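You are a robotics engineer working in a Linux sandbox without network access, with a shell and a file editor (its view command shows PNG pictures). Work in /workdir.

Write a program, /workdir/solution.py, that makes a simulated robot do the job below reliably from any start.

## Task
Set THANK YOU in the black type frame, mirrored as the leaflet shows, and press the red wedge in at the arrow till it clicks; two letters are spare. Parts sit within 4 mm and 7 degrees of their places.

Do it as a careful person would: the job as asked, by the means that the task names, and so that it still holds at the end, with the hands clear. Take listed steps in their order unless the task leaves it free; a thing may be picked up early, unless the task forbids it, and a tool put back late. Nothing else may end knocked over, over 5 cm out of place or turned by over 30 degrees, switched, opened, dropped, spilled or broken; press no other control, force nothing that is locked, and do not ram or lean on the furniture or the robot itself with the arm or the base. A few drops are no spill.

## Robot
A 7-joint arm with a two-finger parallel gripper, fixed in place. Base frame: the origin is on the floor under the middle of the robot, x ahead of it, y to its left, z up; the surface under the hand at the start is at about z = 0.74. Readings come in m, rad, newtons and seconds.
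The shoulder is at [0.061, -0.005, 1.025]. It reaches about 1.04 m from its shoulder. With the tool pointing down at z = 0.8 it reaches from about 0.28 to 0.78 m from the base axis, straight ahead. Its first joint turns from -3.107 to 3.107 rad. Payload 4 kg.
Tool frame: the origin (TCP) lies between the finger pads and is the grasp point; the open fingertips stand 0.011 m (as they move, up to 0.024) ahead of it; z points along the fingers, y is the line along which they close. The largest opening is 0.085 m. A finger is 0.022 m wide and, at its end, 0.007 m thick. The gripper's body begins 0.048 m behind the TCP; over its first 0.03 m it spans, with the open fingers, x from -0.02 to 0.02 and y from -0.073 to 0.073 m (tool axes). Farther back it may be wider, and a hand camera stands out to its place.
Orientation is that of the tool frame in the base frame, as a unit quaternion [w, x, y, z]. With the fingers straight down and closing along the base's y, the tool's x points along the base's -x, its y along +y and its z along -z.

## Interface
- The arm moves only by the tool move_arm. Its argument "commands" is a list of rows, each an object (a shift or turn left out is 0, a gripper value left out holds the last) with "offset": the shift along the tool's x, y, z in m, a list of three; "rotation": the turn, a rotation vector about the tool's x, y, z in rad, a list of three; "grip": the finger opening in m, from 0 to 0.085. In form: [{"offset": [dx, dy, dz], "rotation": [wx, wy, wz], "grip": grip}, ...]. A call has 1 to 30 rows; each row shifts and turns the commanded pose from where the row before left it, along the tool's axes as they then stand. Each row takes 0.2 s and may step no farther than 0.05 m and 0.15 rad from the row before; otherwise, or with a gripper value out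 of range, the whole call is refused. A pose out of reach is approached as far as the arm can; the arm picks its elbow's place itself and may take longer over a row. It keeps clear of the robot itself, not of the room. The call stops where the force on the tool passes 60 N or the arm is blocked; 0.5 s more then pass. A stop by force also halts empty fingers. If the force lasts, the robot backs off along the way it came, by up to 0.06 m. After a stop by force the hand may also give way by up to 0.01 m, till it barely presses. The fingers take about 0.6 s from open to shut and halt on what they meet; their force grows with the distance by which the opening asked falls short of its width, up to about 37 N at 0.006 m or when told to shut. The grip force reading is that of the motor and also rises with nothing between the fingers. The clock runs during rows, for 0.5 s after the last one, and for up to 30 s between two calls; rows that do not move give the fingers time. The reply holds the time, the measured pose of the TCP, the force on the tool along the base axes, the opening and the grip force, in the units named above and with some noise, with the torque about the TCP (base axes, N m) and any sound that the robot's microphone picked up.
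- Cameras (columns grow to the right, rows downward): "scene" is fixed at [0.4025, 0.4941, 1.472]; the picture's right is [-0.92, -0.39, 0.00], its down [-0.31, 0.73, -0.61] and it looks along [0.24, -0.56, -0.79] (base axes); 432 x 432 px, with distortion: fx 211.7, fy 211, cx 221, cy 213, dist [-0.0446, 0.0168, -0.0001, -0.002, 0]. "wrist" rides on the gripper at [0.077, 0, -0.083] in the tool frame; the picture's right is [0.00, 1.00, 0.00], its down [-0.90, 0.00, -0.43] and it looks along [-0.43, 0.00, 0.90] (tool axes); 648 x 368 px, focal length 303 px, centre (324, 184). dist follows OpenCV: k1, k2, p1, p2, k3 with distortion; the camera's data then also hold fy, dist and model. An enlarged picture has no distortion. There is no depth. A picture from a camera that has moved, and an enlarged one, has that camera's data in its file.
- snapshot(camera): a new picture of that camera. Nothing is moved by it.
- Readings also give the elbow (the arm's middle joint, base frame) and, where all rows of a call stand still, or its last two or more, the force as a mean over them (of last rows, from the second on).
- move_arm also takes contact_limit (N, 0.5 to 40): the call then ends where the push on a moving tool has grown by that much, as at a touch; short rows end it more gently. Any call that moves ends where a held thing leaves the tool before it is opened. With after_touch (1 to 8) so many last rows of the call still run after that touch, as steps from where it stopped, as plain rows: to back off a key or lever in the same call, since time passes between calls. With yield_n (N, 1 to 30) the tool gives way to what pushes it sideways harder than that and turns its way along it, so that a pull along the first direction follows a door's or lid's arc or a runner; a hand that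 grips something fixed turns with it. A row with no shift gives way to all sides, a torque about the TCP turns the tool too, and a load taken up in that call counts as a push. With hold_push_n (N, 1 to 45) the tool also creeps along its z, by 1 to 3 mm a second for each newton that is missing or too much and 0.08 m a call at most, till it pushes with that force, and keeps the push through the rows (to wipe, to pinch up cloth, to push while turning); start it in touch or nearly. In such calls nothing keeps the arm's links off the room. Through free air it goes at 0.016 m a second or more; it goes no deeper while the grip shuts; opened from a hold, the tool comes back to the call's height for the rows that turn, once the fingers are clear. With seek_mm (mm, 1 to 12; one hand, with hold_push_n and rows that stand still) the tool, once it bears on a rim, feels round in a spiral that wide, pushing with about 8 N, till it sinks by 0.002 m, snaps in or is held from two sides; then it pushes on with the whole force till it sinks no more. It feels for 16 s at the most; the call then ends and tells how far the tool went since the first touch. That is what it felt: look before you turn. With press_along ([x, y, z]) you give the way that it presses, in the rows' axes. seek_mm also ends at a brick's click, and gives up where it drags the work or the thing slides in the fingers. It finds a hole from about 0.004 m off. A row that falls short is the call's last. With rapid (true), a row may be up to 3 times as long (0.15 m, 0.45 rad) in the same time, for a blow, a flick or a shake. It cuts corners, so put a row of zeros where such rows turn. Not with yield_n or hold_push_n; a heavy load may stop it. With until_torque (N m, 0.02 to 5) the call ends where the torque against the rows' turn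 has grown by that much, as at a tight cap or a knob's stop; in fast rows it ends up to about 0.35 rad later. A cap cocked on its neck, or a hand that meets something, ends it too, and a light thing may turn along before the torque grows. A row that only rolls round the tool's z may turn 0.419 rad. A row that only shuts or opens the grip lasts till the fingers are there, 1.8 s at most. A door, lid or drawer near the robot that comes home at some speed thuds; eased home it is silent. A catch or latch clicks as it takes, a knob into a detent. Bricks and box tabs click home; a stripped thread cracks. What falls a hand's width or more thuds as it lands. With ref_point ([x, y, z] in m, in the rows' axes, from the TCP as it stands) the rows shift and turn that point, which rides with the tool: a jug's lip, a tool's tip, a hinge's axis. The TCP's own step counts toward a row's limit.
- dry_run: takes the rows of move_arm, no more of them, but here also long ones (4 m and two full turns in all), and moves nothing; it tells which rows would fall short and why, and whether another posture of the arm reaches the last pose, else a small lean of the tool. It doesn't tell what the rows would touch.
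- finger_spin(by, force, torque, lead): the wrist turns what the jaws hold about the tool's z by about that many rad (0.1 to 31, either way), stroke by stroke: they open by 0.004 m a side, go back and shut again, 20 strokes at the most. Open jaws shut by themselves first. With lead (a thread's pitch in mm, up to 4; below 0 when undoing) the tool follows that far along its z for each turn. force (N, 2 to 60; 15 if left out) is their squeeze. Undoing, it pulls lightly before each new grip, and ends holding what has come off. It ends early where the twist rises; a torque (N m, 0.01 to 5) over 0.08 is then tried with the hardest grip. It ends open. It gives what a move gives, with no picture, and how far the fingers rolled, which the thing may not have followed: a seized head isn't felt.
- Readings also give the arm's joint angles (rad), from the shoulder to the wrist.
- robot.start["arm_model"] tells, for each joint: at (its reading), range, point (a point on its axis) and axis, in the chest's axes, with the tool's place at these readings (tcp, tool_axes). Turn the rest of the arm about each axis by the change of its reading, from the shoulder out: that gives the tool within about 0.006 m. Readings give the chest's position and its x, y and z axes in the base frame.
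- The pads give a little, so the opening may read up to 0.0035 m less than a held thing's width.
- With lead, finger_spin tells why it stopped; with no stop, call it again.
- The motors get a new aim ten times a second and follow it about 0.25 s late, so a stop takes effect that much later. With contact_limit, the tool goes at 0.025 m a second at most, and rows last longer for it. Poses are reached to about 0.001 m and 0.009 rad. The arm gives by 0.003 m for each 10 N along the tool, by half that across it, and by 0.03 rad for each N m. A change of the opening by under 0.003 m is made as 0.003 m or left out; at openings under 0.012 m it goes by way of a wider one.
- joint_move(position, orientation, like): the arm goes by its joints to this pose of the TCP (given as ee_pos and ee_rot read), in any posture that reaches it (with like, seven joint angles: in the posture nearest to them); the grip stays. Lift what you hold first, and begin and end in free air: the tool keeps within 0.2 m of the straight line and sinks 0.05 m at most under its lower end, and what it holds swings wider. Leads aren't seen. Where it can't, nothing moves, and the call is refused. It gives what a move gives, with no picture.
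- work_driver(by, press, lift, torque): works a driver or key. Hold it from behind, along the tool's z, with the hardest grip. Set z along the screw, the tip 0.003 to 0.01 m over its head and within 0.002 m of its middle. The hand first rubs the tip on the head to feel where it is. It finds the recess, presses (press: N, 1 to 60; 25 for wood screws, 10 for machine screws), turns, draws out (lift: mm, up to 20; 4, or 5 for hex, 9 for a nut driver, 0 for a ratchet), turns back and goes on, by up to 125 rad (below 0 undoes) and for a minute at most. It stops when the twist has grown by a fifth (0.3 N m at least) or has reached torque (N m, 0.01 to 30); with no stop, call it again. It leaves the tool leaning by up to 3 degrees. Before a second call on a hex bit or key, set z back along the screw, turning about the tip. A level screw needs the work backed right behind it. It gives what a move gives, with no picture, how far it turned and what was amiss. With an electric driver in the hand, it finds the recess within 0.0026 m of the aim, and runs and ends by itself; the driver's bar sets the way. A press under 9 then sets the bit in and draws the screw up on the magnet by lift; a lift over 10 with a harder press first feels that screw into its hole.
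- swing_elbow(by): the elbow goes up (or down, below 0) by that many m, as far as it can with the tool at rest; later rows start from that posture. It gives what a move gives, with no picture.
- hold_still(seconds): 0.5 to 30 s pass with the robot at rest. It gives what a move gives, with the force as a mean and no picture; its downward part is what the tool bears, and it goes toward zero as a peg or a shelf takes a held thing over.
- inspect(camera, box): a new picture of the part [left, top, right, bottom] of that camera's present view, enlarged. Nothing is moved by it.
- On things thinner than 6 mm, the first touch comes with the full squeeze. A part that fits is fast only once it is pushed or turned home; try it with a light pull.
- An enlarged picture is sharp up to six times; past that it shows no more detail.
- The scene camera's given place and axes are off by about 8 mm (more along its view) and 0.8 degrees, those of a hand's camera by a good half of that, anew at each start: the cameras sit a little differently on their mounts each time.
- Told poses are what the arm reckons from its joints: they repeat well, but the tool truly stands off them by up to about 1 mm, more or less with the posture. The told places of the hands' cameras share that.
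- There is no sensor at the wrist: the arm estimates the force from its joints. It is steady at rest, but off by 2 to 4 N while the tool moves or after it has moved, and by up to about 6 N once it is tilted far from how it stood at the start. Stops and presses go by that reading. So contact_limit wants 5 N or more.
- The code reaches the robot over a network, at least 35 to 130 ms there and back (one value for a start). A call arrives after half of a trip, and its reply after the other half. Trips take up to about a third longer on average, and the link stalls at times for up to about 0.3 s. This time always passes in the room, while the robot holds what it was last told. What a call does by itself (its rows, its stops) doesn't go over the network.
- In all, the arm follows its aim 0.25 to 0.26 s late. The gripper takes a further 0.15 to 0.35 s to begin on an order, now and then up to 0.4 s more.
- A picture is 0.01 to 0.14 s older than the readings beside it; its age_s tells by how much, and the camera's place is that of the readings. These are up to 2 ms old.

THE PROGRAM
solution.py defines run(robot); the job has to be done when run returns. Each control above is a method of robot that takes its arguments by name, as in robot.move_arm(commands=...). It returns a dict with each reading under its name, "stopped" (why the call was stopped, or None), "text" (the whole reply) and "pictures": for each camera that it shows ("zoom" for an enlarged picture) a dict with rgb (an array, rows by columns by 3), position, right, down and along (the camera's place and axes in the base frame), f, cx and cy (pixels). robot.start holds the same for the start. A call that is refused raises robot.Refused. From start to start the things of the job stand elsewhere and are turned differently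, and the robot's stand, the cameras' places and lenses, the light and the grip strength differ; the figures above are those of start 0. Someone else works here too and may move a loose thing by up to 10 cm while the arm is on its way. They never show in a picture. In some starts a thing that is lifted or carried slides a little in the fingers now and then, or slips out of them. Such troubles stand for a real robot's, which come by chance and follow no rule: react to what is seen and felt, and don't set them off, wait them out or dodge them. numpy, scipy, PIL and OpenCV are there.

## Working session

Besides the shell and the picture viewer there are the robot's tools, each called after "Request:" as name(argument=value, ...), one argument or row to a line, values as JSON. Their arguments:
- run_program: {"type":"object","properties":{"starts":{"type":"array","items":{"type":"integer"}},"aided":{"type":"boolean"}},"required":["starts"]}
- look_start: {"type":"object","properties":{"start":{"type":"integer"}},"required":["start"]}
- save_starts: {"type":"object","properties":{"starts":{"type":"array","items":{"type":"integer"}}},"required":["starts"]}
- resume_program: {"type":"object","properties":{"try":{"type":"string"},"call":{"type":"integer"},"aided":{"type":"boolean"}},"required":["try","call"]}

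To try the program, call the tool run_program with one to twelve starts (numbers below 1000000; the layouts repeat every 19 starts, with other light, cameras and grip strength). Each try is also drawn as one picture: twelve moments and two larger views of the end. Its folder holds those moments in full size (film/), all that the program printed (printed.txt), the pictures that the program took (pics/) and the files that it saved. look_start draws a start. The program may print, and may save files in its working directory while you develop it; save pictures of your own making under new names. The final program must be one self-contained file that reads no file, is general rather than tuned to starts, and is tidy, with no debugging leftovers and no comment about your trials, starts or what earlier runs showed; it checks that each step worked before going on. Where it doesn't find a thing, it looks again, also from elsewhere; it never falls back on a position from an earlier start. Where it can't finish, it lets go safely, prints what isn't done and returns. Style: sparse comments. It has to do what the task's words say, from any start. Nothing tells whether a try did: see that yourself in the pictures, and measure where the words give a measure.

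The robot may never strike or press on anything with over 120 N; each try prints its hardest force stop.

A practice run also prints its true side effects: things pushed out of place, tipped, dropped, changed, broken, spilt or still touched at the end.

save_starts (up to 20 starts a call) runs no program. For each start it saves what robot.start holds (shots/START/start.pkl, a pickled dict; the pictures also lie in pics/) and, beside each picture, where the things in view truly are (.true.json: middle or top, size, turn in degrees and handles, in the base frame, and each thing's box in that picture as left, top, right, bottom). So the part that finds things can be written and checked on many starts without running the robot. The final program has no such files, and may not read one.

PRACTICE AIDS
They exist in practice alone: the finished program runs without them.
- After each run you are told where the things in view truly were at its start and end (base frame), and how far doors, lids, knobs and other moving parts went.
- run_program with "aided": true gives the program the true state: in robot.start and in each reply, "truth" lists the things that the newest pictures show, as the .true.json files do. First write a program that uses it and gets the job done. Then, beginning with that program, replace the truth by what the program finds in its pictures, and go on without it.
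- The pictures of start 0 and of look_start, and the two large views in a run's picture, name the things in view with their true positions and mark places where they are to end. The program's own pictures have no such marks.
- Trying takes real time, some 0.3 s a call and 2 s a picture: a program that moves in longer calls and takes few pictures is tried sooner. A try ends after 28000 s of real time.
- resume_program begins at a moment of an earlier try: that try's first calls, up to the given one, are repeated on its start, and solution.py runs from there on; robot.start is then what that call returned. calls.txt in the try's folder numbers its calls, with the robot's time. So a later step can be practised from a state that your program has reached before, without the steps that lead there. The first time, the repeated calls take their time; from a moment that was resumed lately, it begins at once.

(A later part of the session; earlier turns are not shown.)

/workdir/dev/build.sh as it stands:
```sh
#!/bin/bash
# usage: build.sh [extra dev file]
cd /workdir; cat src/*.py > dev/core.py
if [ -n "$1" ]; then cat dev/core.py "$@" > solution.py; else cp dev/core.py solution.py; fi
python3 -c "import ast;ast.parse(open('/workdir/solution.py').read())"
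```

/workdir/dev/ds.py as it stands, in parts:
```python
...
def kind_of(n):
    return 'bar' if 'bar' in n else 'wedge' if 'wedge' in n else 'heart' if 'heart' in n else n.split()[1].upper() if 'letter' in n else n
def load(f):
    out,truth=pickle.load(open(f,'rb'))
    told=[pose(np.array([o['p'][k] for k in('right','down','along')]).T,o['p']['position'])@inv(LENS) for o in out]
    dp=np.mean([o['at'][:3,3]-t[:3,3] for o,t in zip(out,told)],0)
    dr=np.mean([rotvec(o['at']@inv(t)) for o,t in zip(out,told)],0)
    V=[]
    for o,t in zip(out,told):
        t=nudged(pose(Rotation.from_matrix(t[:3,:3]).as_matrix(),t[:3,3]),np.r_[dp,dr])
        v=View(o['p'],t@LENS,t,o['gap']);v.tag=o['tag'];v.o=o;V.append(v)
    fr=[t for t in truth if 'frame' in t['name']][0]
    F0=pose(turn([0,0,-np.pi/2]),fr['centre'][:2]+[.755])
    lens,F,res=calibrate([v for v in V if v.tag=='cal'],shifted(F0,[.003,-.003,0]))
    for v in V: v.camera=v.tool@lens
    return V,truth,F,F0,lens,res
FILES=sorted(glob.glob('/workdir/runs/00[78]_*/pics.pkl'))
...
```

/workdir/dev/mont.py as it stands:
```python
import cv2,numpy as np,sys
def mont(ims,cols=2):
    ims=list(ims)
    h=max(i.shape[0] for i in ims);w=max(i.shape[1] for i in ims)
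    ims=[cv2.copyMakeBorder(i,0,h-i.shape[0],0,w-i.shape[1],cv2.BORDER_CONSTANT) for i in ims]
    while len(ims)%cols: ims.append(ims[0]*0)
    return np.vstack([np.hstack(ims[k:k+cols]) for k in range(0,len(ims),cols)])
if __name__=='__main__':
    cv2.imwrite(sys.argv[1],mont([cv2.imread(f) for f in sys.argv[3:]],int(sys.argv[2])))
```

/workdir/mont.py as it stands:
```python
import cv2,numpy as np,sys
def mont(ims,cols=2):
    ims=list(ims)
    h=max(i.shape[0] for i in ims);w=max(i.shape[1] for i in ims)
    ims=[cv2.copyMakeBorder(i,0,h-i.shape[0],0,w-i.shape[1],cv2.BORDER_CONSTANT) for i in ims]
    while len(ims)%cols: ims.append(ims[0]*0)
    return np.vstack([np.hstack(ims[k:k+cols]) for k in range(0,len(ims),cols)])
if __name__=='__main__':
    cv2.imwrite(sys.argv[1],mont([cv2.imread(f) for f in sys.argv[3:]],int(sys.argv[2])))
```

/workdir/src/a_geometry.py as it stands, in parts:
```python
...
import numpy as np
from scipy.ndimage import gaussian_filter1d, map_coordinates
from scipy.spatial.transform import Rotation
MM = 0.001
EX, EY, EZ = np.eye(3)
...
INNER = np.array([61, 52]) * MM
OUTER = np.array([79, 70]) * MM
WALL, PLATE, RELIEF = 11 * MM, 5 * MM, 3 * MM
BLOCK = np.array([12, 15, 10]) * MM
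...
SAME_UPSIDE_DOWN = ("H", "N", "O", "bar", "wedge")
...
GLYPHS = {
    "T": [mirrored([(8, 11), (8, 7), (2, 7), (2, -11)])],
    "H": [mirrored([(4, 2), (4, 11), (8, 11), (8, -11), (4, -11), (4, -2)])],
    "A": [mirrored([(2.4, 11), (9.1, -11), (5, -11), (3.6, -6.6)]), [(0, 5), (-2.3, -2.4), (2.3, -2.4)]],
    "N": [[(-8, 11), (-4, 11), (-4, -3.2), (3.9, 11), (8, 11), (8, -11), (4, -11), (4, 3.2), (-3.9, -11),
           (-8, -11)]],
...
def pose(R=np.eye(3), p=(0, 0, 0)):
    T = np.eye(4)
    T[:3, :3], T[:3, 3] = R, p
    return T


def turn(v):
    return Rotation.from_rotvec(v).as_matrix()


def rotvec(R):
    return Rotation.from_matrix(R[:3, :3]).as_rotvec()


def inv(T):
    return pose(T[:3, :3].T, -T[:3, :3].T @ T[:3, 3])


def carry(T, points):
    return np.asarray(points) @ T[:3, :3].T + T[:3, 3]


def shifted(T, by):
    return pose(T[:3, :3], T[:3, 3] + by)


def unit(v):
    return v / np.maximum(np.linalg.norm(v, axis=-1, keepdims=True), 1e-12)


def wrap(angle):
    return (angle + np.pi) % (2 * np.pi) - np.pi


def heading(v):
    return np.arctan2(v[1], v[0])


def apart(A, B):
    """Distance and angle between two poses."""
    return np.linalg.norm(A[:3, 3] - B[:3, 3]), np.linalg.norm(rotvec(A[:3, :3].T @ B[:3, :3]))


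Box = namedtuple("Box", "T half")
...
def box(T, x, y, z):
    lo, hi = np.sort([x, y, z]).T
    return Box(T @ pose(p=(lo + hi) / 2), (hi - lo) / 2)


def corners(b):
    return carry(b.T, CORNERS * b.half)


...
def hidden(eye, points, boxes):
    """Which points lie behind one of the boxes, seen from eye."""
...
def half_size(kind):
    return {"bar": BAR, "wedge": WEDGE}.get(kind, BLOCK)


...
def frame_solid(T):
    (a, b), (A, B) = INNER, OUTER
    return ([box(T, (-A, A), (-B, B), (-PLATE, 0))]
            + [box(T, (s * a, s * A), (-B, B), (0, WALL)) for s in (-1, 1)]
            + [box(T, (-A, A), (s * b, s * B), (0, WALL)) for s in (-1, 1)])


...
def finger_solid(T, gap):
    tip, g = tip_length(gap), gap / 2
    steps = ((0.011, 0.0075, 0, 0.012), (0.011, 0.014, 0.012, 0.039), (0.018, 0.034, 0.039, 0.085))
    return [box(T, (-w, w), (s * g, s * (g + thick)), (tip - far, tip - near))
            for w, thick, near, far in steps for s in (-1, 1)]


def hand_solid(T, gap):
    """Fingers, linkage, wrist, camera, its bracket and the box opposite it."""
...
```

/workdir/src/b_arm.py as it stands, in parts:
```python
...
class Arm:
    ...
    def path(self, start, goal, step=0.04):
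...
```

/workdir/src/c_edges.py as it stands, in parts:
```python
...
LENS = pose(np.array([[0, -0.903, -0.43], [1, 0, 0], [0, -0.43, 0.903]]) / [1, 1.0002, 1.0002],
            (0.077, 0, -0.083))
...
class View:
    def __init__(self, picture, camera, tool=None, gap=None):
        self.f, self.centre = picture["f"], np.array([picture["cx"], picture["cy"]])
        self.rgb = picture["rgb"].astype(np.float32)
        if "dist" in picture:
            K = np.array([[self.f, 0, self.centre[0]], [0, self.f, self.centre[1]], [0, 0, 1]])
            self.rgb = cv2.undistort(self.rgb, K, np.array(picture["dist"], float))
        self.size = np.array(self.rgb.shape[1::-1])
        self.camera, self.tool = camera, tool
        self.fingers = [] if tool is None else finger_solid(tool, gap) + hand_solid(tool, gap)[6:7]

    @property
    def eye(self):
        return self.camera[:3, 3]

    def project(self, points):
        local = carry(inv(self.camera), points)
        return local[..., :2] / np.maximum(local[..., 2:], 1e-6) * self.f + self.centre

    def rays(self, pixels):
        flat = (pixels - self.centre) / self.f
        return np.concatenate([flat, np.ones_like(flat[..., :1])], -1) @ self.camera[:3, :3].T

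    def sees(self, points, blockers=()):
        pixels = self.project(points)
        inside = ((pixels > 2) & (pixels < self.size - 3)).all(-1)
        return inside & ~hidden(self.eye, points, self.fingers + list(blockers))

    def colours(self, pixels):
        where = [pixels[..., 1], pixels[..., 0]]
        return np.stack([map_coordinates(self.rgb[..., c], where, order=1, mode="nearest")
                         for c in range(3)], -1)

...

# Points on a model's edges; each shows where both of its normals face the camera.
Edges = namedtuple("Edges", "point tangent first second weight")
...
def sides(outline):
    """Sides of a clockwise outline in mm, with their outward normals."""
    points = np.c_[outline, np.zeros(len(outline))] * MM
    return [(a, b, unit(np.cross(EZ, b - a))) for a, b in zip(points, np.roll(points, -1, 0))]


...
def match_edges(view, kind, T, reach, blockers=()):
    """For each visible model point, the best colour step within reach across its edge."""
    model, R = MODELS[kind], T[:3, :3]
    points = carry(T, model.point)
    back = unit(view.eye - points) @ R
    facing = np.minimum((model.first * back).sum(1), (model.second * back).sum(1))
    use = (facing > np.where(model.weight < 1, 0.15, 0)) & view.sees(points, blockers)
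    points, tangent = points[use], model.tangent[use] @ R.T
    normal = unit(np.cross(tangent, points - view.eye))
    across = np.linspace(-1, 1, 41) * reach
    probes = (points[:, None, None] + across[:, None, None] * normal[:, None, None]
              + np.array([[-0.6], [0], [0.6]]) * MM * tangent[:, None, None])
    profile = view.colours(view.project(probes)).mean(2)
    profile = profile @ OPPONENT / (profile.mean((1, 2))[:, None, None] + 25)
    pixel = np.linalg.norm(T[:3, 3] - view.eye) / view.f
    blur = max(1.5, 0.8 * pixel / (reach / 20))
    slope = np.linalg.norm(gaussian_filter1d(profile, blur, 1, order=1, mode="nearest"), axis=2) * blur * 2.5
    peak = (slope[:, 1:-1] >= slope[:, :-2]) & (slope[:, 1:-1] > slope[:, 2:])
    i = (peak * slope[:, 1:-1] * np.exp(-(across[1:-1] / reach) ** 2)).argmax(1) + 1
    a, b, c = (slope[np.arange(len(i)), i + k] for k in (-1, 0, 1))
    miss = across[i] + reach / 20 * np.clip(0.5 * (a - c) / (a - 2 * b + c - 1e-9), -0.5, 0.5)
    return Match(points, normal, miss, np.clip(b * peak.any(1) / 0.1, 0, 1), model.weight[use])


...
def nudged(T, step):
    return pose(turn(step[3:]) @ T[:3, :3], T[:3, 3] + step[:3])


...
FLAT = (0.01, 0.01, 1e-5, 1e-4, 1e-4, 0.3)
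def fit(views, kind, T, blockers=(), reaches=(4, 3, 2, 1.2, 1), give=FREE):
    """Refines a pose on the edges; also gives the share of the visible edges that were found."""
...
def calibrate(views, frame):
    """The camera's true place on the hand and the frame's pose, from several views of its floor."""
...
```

View /workdir/v/a.png

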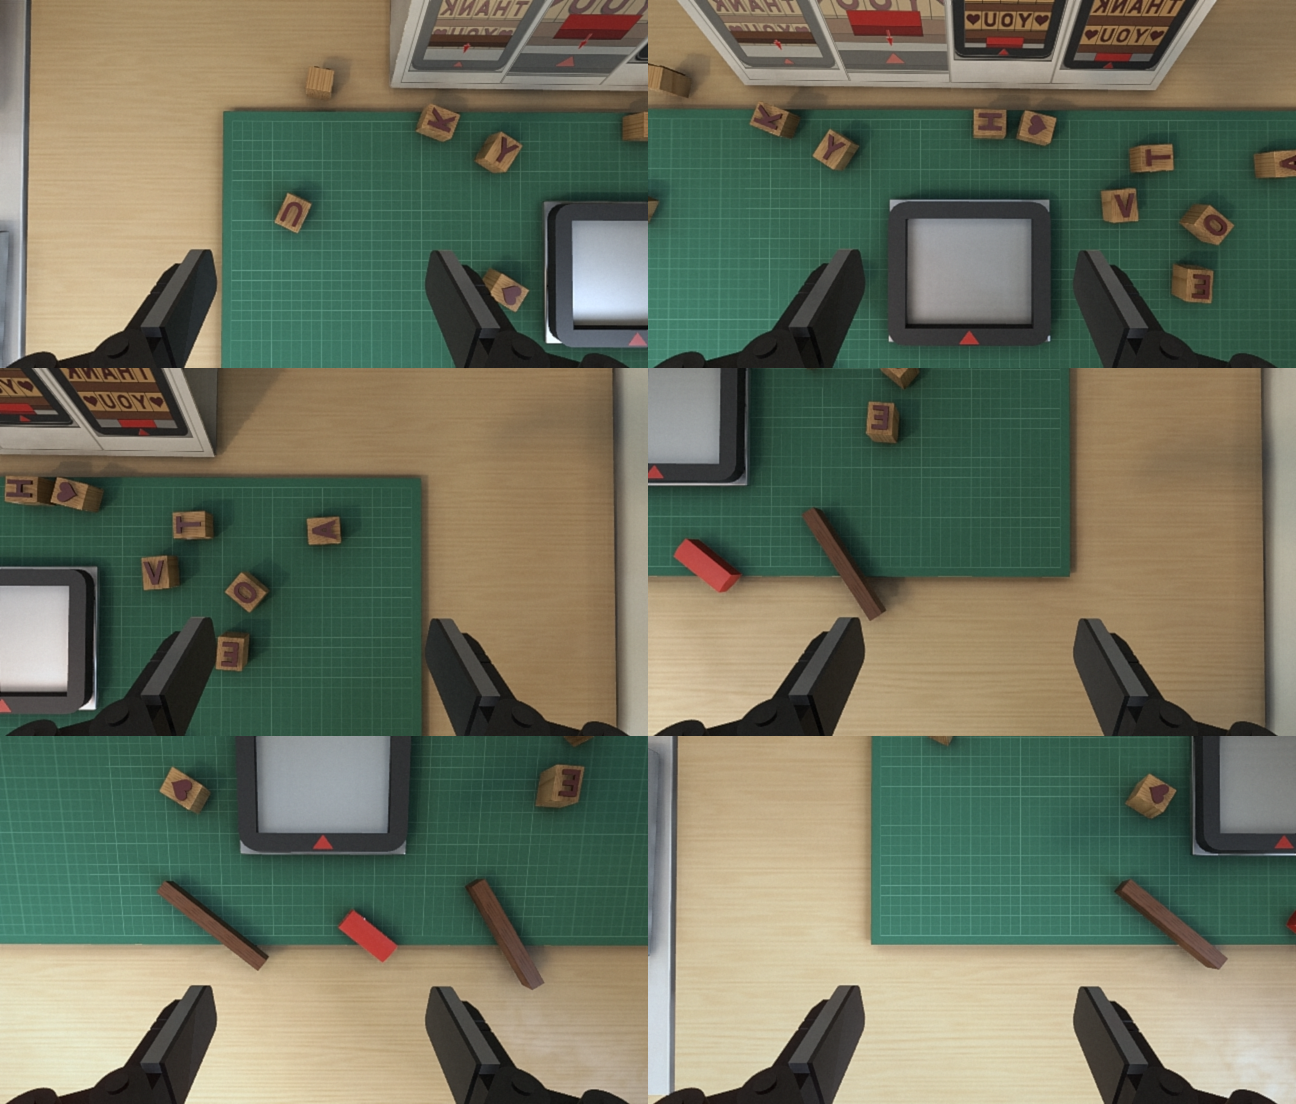

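```bash
cd /workdir; cat > /tmp/t.py <<'EOF'
import sys; sys.path.insert(0,'/workdir/dev')
from ds import *
import time
D=[]
for f in FILES:
    V,truth,F,F0,lens,res=load(f)
    S=[v for v in V if v.tag=='survey']
    lens,F,r2=calibrate([v for v in V if v.tag=='cal']+[S[1],S[4]],F)
    for v in V: v.camera=v.tool@lens
    D.append((V,truth,F,F0,lens,res))
pickle.dump(D,open('data/D.pkl','wb'))
cols={'mat':(0,160,0),'table':(160,160,160),'top':(0,200,255),'side':(0,110,200),'ink':(200,0,200),'bar':(0,0,0),'wedge':(0,0,255),'frame':(255,0,0)}
plots=[]
for V,truth,F,F0,lens,res in D:
    C={k:[] for k in cols};E=[]
    for t in truth:
        vs=[v for v in V if v.tag==(t['name'],t['centre'])]
        k=kind_of(t['name'])
        if not vs: continue
        pts={}
        if k in GLYPHS and t['tilt']==0:
            T0=pose(turn([0,0,np.radians(t['yaw'])]),t['centre'][:2]+[.760])
            T,s=fit(vs,k,shifted(T0,[.002,-.001,.001]))
            if s<.3: print('low',k,s);continue
            T1,s1=fit(vs[:1],k,T)
            E.append(np.r_[(T-T0)[:3,3]*1000,np.degrees(rotvec(T@inv(T0))),s,(T1-T)[:3,3]*1000,np.degrees(apart(T,T1)[1])])
            a,b,n=sides(GLYPHS[k][0])[0]
            pts['ink']=[(a+b)/2-n*.002+[0,0,.013] for a,b,n in sides(GLYPHS[k][0]) if np.linalg.norm(a-b)>.003]
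            pts['top']=[(x,y,.01) for x in(-.009,0,.009) for y in(-.0138,.0138)]
            pts['side']=[(x,y,0) for x,y in((.0121,0),(-.0121,0),(0,.0151),(0,-.0151))]
            for v in vs+[v for v in V if v.tag=='survey']:
                for c,p in pts.items():
                    X=carry(T,p); ok=v.sees(X,[Box(T,BLOCK*.999)]) & ~hidden(v.eye,carry(T,np.array(p)*1.1),[Box(T,BLOCK)])
                    C[c]+=list(v.colours(v.project(X[ok])))
        elif k in('bar','wedge'):
            for v in vs+[v for v in V if v.tag=='survey']:
                X=np.array(t['centre'])+np.outer([-.015,0,.015],turn([0,0,np.radians(t['yaw'])])[:,0]); C[k]+=list(v.colours(v.project(X[v.sees(X)])))
    rng=np.random.default_rng(0)
    for v in V[::2]:
        for c,X in (('mat',np.c_[rng.uniform(.46,.77,150),F[1,3]+rng.uniform(-.39,.39,150),np.full(150,.75)]),('table',np.c_[rng.uniform(.3,.9,900),F[1,3]+rng.uniform(-.52,.52,900),np.full(900,.74)])):
            ok=v.sees(X,[Box(pose(p=t['centre']),np.array([.065,.065,.02]) if 'bar' in t['name'] else np.array([.03,.03,.02])) for t in truth if t['size'][0]<.13]+[Box(F,np.array([.085,.08,.02])),Box(pose(p=[.9,F[1,3],.8]),np.array([.13,.25,.3]))])
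            if c=='table': ok&=(abs(X[:,0]-.615)>.175)|(abs(X[:,1]-F[1,3])>.415)
            C[c]+=list(v.colours(v.project(X[ok])))
        X=carry(F,[(.07,0,.011),(-.07,0,.011),(0,.061,.011)]);C['frame']+=list(v.colours(v.project(X[v.sees(X)])))
    E=np.array(E);print(E.mean(0),'\n',E.std(0),E[:,6].min())
    im=np.full((330,330*2,3),255,np.uint8)
    for c,x in C.items():
        x=np.log(np.array(x)+4)
        for r,g,b in x:
            cv2.circle(im,(int(120+(r-g)*140),int(100-(b-g)*220)),1,cols[c],-1)
            cv2.circle(im,(int(450+(r-g)*140),int(330-((r+g+b)/3-3)*120)),1,cols[c],-1)
    cv2.line(im,(120,0),(120,330),(200,200,200));cv2.line(im,(0,100),(330,100),(200,200,200))
    plots.append(im)
cv2.imwrite('v/a.png',mont(plots))
EOF
python3 /tmp/t.py
```

```text
[ 0.1   0.05  0.42 -0.16  0.01 -0.1   0.9  -0.12  0.14  0.31  0.48] 
 [0.13 0.1  0.21 0.24 0.11 0.23 0.02 0.14 0.18 0.44 0.18] 0.8580647827513971
[ 0.03 -0.83  0.72 -0.22  0.03  0.01  0.76 -0.06  0.59  0.82  0.89] 
 [0.32 0.2  0.18 0.75 0.25 0.31 0.09 0.14 0.28 0.37 0.55] 0.616474706097299
[-0.02  0.09  0.33  0.01  0.1  -0.03  0.93  0.03 -0.16 -0.4   0.49] 
 [0.07 0.07 0.15 0.12 0.09 0.29 0.02 0.13 0.14 0.34 0.11] 0.8723389689338614
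[ 1.07  0.43 -0.23 -0.16  0.24  0.23  0.79 -0.02  0.35  0.35  0.87] 
 [0.27 0.37 0.18 0.52 0.37 0.29 0.11 0.11 0.23 0.41 0.5 ] 0.5364484650346343
[ 0.2   0.19  0.42  0.07  0.28 -0.    0.9  -0.09  0.13  0.3   0.46] 
 [0.12 0.1  0.19 0.28 0.38 0.29 0.02 0.09 0.12 0.34 0.14] 0.8484312114180315
```

View /workdir/v/a.png

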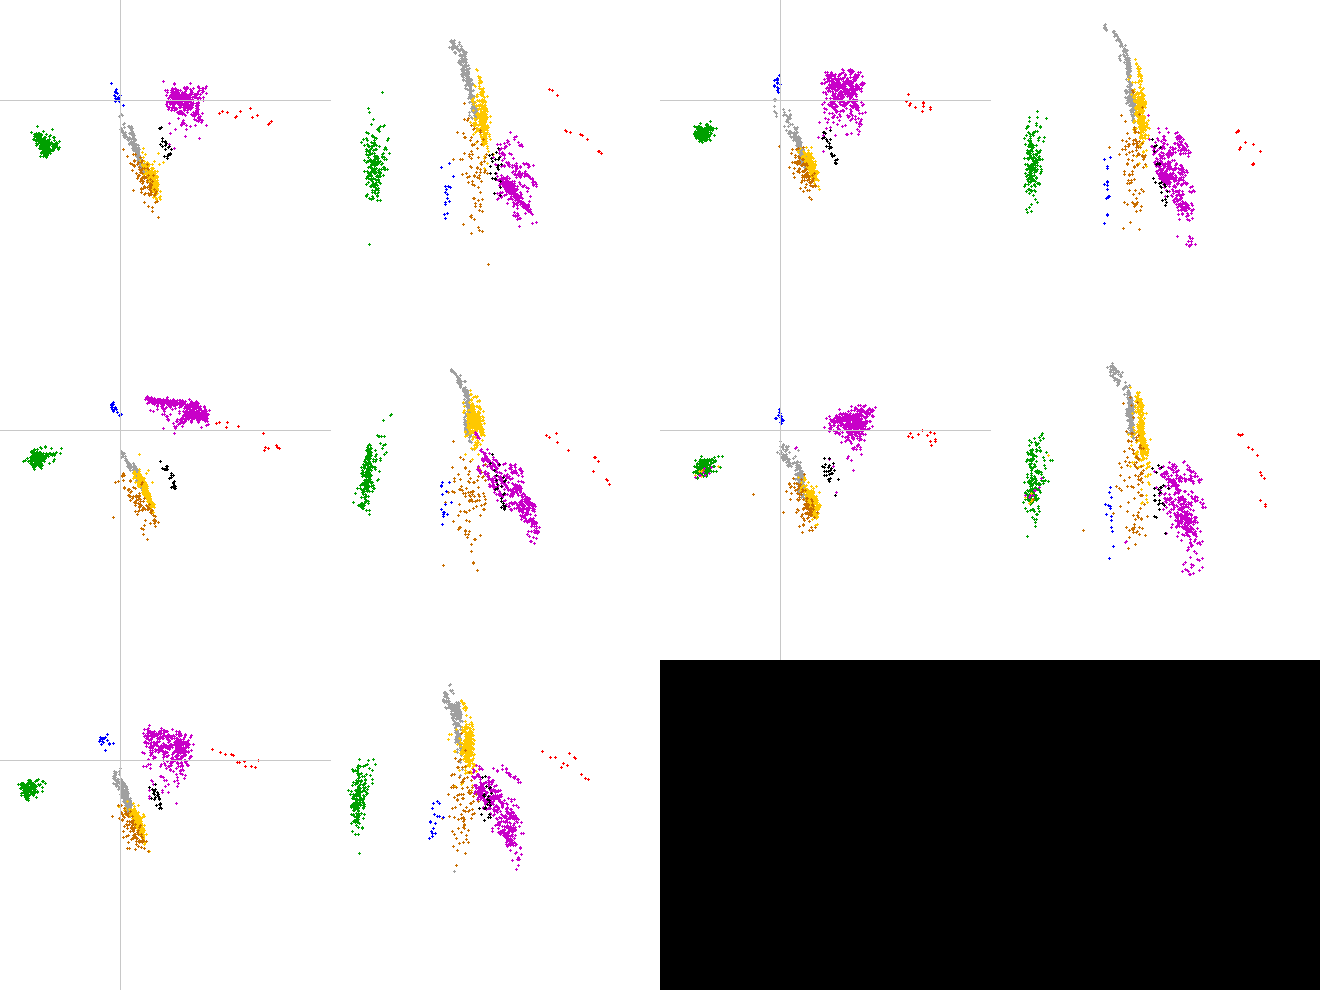

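```bash
cd /workdir; python3 - <<'EOF'
s=open('src/c_edges.py').read()
old=s[s.index("    def colours(self"):s.index("# Points on a model's edges")]
new='''    def colours(self, points):
        pixels = self.project(points).astype(np.float32)
        if not pixels.size:
            return np.zeros(points.shape)
        return cv2.remap(self.rgb, pixels.reshape(len(pixels), -1, 2), None, cv2.INTER_LINEAR,
                         borderMode=cv2.BORDER_REPLICATE).reshape(points.shape)

    def tones(self, points):
        """Redness (0 for bare wood), blueness and brightness at these points."""
        r, g, b = np.moveaxis(np.log(self.colours(points) * self.balance + 4), -1, 0)
        return r - g + 0.55 * (b - g), b - g, (r + g + b) / 3

    def covers(self, grid, blockers=()):
        coarse = grid[::3, ::3]
        seen = self.sees(coarse.reshape(-1, 3), blockers).reshape(coarse.shape[:2])
        return seen.repeat(3, 0).repeat(3, 1)[:grid.shape[0], :grid.shape[1]]

    def lift(self, point, z):
        """The point at height z on the line of sight through point."""
        return self.eye + (point - self.eye) * (z - self.eye[2]) / (point[2] - self.eye[2])


def plane(T, half, scale=MM):
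    """A grid of points on the plane z = 0 of T, columns along its x and rows along its y."""
    x, y = np.meshgrid(*(np.arange(-round(h / scale), round(h / scale) + 1) * scale for h in half))
    return carry(T, np.stack([x, y, 0 * x], -1))


'''
s=s.replace(old,new)
s=s.replace("view.colours(view.project(probes))","view.colours(probes)")
old=s[s.index("    def rays(self"):s.index("    def sees(self")]
s=s.replace(old,"")
s=s.replace("def __init__(self, picture, camera, tool=None, gap=None):","def __init__(self, picture, tool, lens, gap, balance):")
s=s.replace('''        self.camera, self.tool = camera, tool
        self.fingers = [] if tool is None else finger_solid(tool, gap) + hand_solid(tool, gap)[6:7]
''','''        self.tool, self.camera, self.balance = tool, tool @ lens, balance
        self.fingers = hand_solid(tool, gap)[:7]
''')
s=s.replace('''        inside = ((pixels > 2) & (pixels < self.size - 3)).all(-1)
        return inside & ~hidden(self.eye, points, self.fingers + list(blockers))
''','''        seen = ((pixels > 2) & (pixels < self.size - 3)).all(-1)
        seen[seen] = ~hidden(self.eye, points[seen], self.fingers + list(blockers))
        return seen
''')
open('src/c_edges.py','w').write(s)
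s=open('src/a_geometry.py').read()
s=s.replace("gaussian_filter1d, map_coordinates","gaussian_filter1d")
open('src/a_geometry.py','w').write(s)
s=open('dev/ds.py').read()
s=s.replace("View(o['p'],t@LENS,t,o['gap'])","View(o['p'],t,LENS,o['gap'],np.ones(3))")
s=s.replace("if v.tag=='cal'],shifted","if v.tag=='cal']+[V[7],V[10]],shifted")
s=s.replace("    for v in V: v.camera=v.tool@lens\n","    bal=white_balance(V[7].rgb)\n    for v in V: v.camera=v.tool@lens; v.balance=bal\n")
open('dev/ds.py','w').write(s)
EOF
cat > src/d_recognise.py <<'EOF'
# ---------------------------------------------------------------- recognition

REDNESS = {"block": (-0.35, 0.15), "bar": (0.04, 0.5), "wedge": (0.45, 9)}
GOOD = 0.42
SQUARE_TURNS = Rotation.create_group("O").as_matrix().round()


def white_balance(rgb):
    """Gains that give the mat its usual green."""
    pixels = rgb.reshape(-1, 3) + 4.0
    green = pixels[(pixels[:, 1] > 1.35 * pixels[:, 0]) & (pixels[:, 1] > 40)]
    if len(green) < 2000:
        return np.ones(3)
    return np.exp([-0.58, 0, -0.16]) / np.median(green / green[:, 1:2], axis=0)


def stencil(outlines, angle, half, scale):
    """Outlines in mm, turned and drawn on the grid that plane() gives."""
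    w, h = (2 * round(v / scale) + 1 for v in half)
    image = np.zeros((4 * h, 4 * w), np.uint8)
    spin = turn(angle * EZ)[:2, :2]
    shapes = [(np.array(o) @ spin.T * MM / scale * 4 + [2 * w - 0.5, 2 * h - 0.5]) for o in outlines]
    cv2.fillPoly(image, [s.round().astype(np.int32) for s in shapes], 255)
    return cv2.resize(image, (w, h), interpolation=cv2.INTER_AREA).astype(np.float32) / 255


def rectangle(half):
    return [(x * half[0] / MM, y * half[1] / MM) for x, y in ((1, 1), (1, -1), (-1, -1), (-1, 1))]


TURNED_GLYPHS = [(kind, a, stencil(outlines, a, (0.016, 0.016), MM)) for kind, outlines in GLYPHS.items()
                 for a in np.radians(np.arange(0, 180 if kind in SAME_UPSIDE_DOWN else 360, 10))]
FACES = {kind: stencil(outlines, 0, (0.011, 0.014), MM / 2) for kind, outlines in GLYPHS.items()}


def ink(view, points):
    return np.clip((view.tones(points)[0] - 0.08) / 0.25, 0, 1).astype(np.float32)


def skin(kind, T, view, blockers):
    """The visible points of a grid over the part's faces."""
    half, points = half_size(kind), []
    for axis, sign in itertools.product(range(3), (-1, 1)):
        if sign * unit(view.eye - T[:3, 3]) @ T[:3, axis] > 0.25:
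            spans = [[sign] if k == axis else np.linspace(-0.75, 0.75, 5) for k in range(3)]
            points += itertools.product(*spans)
    points = carry(T, np.array(points) * half)
    return points[view.sees(points, blockers)]


def likeness(views, kind, T, blockers):
    """How well the colours bear out a part in this pose, from 0 to 1."""
    marks = []
    for view in views:
        if kind in GLYPHS:
            grid = plane(T @ pose(p=(0, 0, BLOCK[2] + RELIEF * 0.6)), (0.011, 0.014), MM / 2)
            seen = view.covers(grid, blockers)
            if seen.mean() > 0.6 and unit(view.eye - T[:3, 3]) @ T[:3, 2] > 0.3:
                a, b = ink(view, grid)[seen], FACES[kind][seen]
                marks.append(max(0, np.mean((a - a.mean()) * (b - b.mean())) / (a.std() * b.std() + 0.01)))
        else:
            red = view.tones(skin(kind, T, view, blockers))[0]
            if len(red) > 10:
                marks.append(np.mean((red > REDNESS[kind][0]) & (red < REDNESS[kind][1])))
    return np.mean(marks) if marks else 0.0


class Part:
    def __init__(self, kind, T, score=0.0):
        self.kind, self.T, self.score = kind, T, score
        self.slot = None

    @property
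    def centre(self):
        return self.T[:3, 3]

    @property
    def solid(self):
        return solid(self.kind, self.T)


def judge(views, kind, T, blockers, **options):
    T, found = fit(views, kind, T, blockers, **options)
    return Part(kind, T, found * likeness(views, kind, T, blockers))


def best(parts):
    return max(parts, key=lambda part: part.score)


def rise(kind, R):
    """Height of a part's centre over what it rests on."""
    return -min(corners(b)[:, 2].min() for b in solid(kind, pose(R)))


def read_glyph(view, point, ground, blockers):
    grid = plane(pose(p=view.lift(point, ground + 2 * BLOCK[2] + RELIEF)), (0.024, 0.024))
    patch, guesses = ink(view, grid), {}
    for kind, angle, template in TURNED_GLYPHS:
        _, mark, _, (x, y) = cv2.minMaxLoc(cv2.matchTemplate(patch, template, cv2.TM_CCOEFF_NORMED))
        if mark > guesses.get(kind, (-1,))[0]:
            guesses[kind] = mark, kind, pose(turn(angle * EZ), grid[y + 16, x + 16] - (BLOCK[2] + RELIEF) * EZ)
    ranked = sorted(guesses.values(), key=lambda g: -g[0])[:3]
    return best(judge([view], kind, T, blockers, reaches=(2.5, 2, 1.5, 1.2, 1)) for _, kind, T in ranked)


def read_shape(views, kind, point, yaws, ground, blockers):
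    """Tries a plain solid lying on each of its faces."""
    lying = {"bar": ((0, 0, 0), (1, 0, 0)), "wedge": ((0, 0, 0), (1, 0, 0), (-1, 0, 0), (2, 0, 0), (0, 1, 0)),
             "block": ((2, 0, 0), (1, 0, 0), (0, 1, 0))}[kind]
    tried = []
    for quarter, yaw in itertools.product(lying, yaws):
        R = turn(yaw * EZ) @ turn(np.array(quarter) * np.pi / 2)
        T = pose(R, views[0].lift(point, ground + rise(kind, R)))
        tried.append(judge(views, kind, T, blockers, reaches=(7, 5, 3, 2), give=FLAT))
    tried.sort(key=lambda part: -part.score)
    return best(judge(views, kind, part.T, blockers, reaches=(6, 4, 3, 2, 1.2, 1)) for part in tried[:4])


def polish(views, part, blockers, rounds):
    """Fits again from disturbed poses, for a part that leans on something."""
    random = np.random.default_rng(len(views))
    for _ in range(rounds):
        if part.score > 0.7:
            break
        T = nudged(part.T, random.normal(size=6) * ([3 * MM] * 3 + [0.25] * 3))
        part = best([part, judge(views, part.kind, T, blockers, reaches=(6, 4, 3, 2, 1.2, 1))])
    return part


def right_way_up(views, part, blockers):
    """Chooses among the turns of a bar, wedge or blank block that look nearly alike."""
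    turns = [R for R in SQUARE_TURNS if part.kind == "block" and R.sum() == 3 or R[0, 0] == 1]
    if part.kind == "block":
        turns = list({tuple(abs(R).ravel()): R for R in SQUARE_TURNS}.values())
    return best(judge(views, part.kind, part.T @ pose(R), blockers, reaches=(3, 2, 1.5, 1, 0.8)) for R in turns)


def blobs(mask, grid, opening, least):
    """Pixels, middle, direction and length of each patch of a mask."""
    kernel = cv2.getStructuringElement(cv2.MORPH_ELLIPSE, (opening, opening))
    count, labels, stats, _ = cv2.connectedComponentsWithStats(
        cv2.morphologyEx(mask.astype(np.uint8), cv2.MORPH_OPEN, kernel))
    for i in range(1, count):
        if stats[i, cv2.CC_STAT_AREA] >= least:
            pixels = labels == i
            points = grid[pixels]
            axes = np.linalg.eigh(np.cov(points.T))[1]
            lo, hi = np.percentile(points @ axes, [1, 99], axis=0)
            yield pixels, axes @ (lo + hi) / 2, heading(axes[:, 2]), (hi - lo)[2]


def local_mean(values, mask, sigma=25):
    blurred = cv2.GaussianBlur(np.dstack([values * mask, mask]).astype(np.float32), (0, 0), sigma)
    return blurred[..., 0] / (blurred[..., 1] + 1e-6)


def spot_frame(view, grid):
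    """A first guess at the frame's pose: a grey ring with a red arrow, on a coloured ground."""
    red, blue, _ = view.tones(grid)
    grey = (np.where((abs(red) < 0.22) & (blue > -0.07), 1, -1) * view.covers(grid)).astype(np.float32)
    guesses = []
    for angle in np.radians(np.arange(0, 180, 4)):
        ring, rim = (stencil([rectangle(a), rectangle(b)], angle, (0.124, 0.124), 2 * MM)
                     for a, b in ((OUTER, INNER), (OUTER + 0.014, OUTER + 0.002)))
        response = cv2.filter2D(grey, -1, (ring / ring.sum() - rim / rim.sum()) / 2, borderType=cv2.BORDER_CONSTANT)
        _, mark, _, (x, y) = cv2.minMaxLoc(response)
        guesses += [(mark, pose(turn(angle * EZ), grid[y, x] - WALL * EZ))]
    mark, T = max(guesses, key=lambda g: g[0])
    arrow = plane(pose(p=(0, -0.061, WALL)), (0.008, 0.006))
    redness, T = max(((np.mean(view.tones(carry(S, arrow))[0] > 0.4), S) for S in (T, T @ pose(turn(np.pi * EZ)))),
                     key=lambda g: g[0])
    return T if mark > 0.55 and redness > 0.1 else None


EOF
dev/build.sh; cat > /tmp/t.py <<'EOF'
import sys; sys.path.insert(0,'/workdir/dev')
from ds import *
import time
D=[load(f) for f in FILES]
pickle.dump(D,open('data/D.pkl','wb'))
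for V,truth,F,F0,lens,res in D:
    t0=time.time();v=V[7];G=spot_frame(v,plane(pose(p=[.6,-.1,.766]),(.25,.45),2*MM));print('frame',apart(G,F),v.balance,time.time()-t0)
    mat=pose(F0[:3,:3],F0[:3,3]-[0,0,.005])
    leaf=box(pose(turn([0,.45,0]),mat[:3,3]+[.17,0,-.01]),(0,.15),(-.24,.24),(0,.32))
    grid=plane(mat,(.53,.3));bl=frame_solid(F)+[leaf]
    for v in V[6:12]+V[12::5]:
        s='';t0=time.time()
        red,blue,lum=v.tones(grid);ok=v.covers(grid,bl)
        for px,c,yaw,L in blobs((red>.13)&ok,grid,3,50):
            q=carry(inv(mat),c);g=.75 if abs(q[0])<.4 and abs(q[1])<.16 else .74
            if L>.07 and np.median(red[px])<.5: p=read_shape([v],'bar',c,[yaw],g,bl)
            elif np.median(red[px])>.55 and px.sum()>450: p=read_shape([v],'wedge',c,[yaw],g,bl)
            else: p=read_glyph(v,c,g,bl)
            t=min(truth,key=lambda t:np.linalg.norm(t['centre']-p.centre));e=np.linalg.norm(t['centre']-p.centre-[0,0,.0015*(p.kind in GLYPHS)])
            dy=wrap((heading(p.T[:3,0])-np.radians(t['yaw']))*(2 if p.kind in SAME_UPSIDE_DOWN else 1))
            good=kind_of(t['name'])==p.kind and e<.005 and abs(dy)<.15
            s+=f" {p.kind[:2]}{p.score*100:.0f}"+('' if good else f"!({kind_of(t['name'])[:2]},{e*1000:.0f})")
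        print(f'{time.time()-t0:.1f}',s,end=' |' if v.tag!='survey' else '\n')
    print()
EOF
python3 /tmp/t.py
```

```text
frame (np.float64(0.001231691865013523), np.float64(0.03506547463478526)) [0.95 1.   1.06] 0.2888977527618408
0.8  he88 U87 Y82 K76
1.7  E82 O81 V79 he41!(A,4) T83 Y84 he88 K78 H85
1.3  E83 O86 V80 A82 T81 he86 H73!(H,6)
0.6  ba69 we91!(we,8) E82
1.1  ba65!(ba,6) ba65 we99 he89 E80
0.5  ba68!(ba,6) he0!(we,36) he85
0.2  A87 |0.4  E87 |1.5  E0!(E,9) Y14!(O,14) V85 T83 |0.3  we90 |0.4  he88 |0.7  Y89 K81 |
frame (np.float64(0.0029157970559601427), np.float64(0.03314138136793287)) [0.97 1.   0.99] 0.6112408638000488
1.4  N71 Y80 U84 K79 he85 H79!(H,6)
1.9  E80!(E,7) Y81!(Y,6) K82 V77!(V,7) T84 he86!(he,8) H81 he82!(he,5)
1.7  ba61!(ba,16) E80 V78!(V,7) A79 T80!(T,7) he81 O79
0.9  we97 ba66!(ba,6) E80
0.7  ba78!(ba,9) we99 E74!(E,6) Y76!(Y,6)
0.7  ba75 N69 Y79!(Y,6) U81!(U,6)
0.4  ba71 he0!(A,4) |0.3  O91 |0.4  E0 V84 |0.3  T83 |0.7  ba62 Y86 K64 |0.2  Y86 |
frame (np.float64(0.003048037293434271), np.float64(0.03523096078129136)) [1.   1.   0.97] 0.24396419525146484
0.9  N83 H83 U85 K82
2.1  E79 H80 O77 V78 U74 K82 A73 Y85 he83 he85
1.3  E79 O87 V78 A80 Y80 he83 he83
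0.4  ba52!(ba,24) E75
0.9  ba95!(ba,6) ba92!(ba,7) we92!(we,7) T83 E76 T0!(H,54)
0.7  ba78 we96 T83 N71
0.4  O87 A85 |0.3  E85 |1.0  he18!(E,6) V84 he84 he91 |0.4  Y86 he0!(he,5) |0.3  K86 |0.4  H87 U84 |
frame (np.float64(0.001984407313193133), np.float64(0.03526559532540344)) [0.96 1.   1.01] 0.2467358112335205
1.2  U85 he88 he15!(Y,9) K74 N81 H78
1.6  he25!(we,37) U75 E82 Y82 V78 T84 he83 K84 H80
1.3  E83 O87 V80 A82 T84 he88
1.2  ba80 E81
1.2  ba94!(ba,6) ba71 we98 U70 E77 he0
1.3  ba70 we97 U82 A0!(Y,9) he82
0.4  O85 A81 |0.4  E88 |1.1  T35!(E,12) V84 T83 |0.6  K84 Y25!(H,6) |0.7  K77 H85 |0.4  ba94 |
frame (np.float64(0.0028298310880891784), np.float64(0.03649727697122602)) [1.06 1.   0.97] 0.591090202331543
2.4  U86 T81!(T,7) Y81 N76 he84 H80
2.7  E81 he87!(he,7) T82 V79!(V,5) Y79 K79 N79 H79 he85
1.4  E81 he85 V79 O82 K79 A77
0.5  ba92 E83
0.7  ba65!(ba,8) we95 ba92 E76
0.6  ba98 we96 U77
0.4  O85 A0 |0.3  E85 he0!(he,25) |0.7  Y0!(E,14) he89 V86 K81 |0.3  Y86 |0.6  T90 H86 he92 |0.2  N85 |
```

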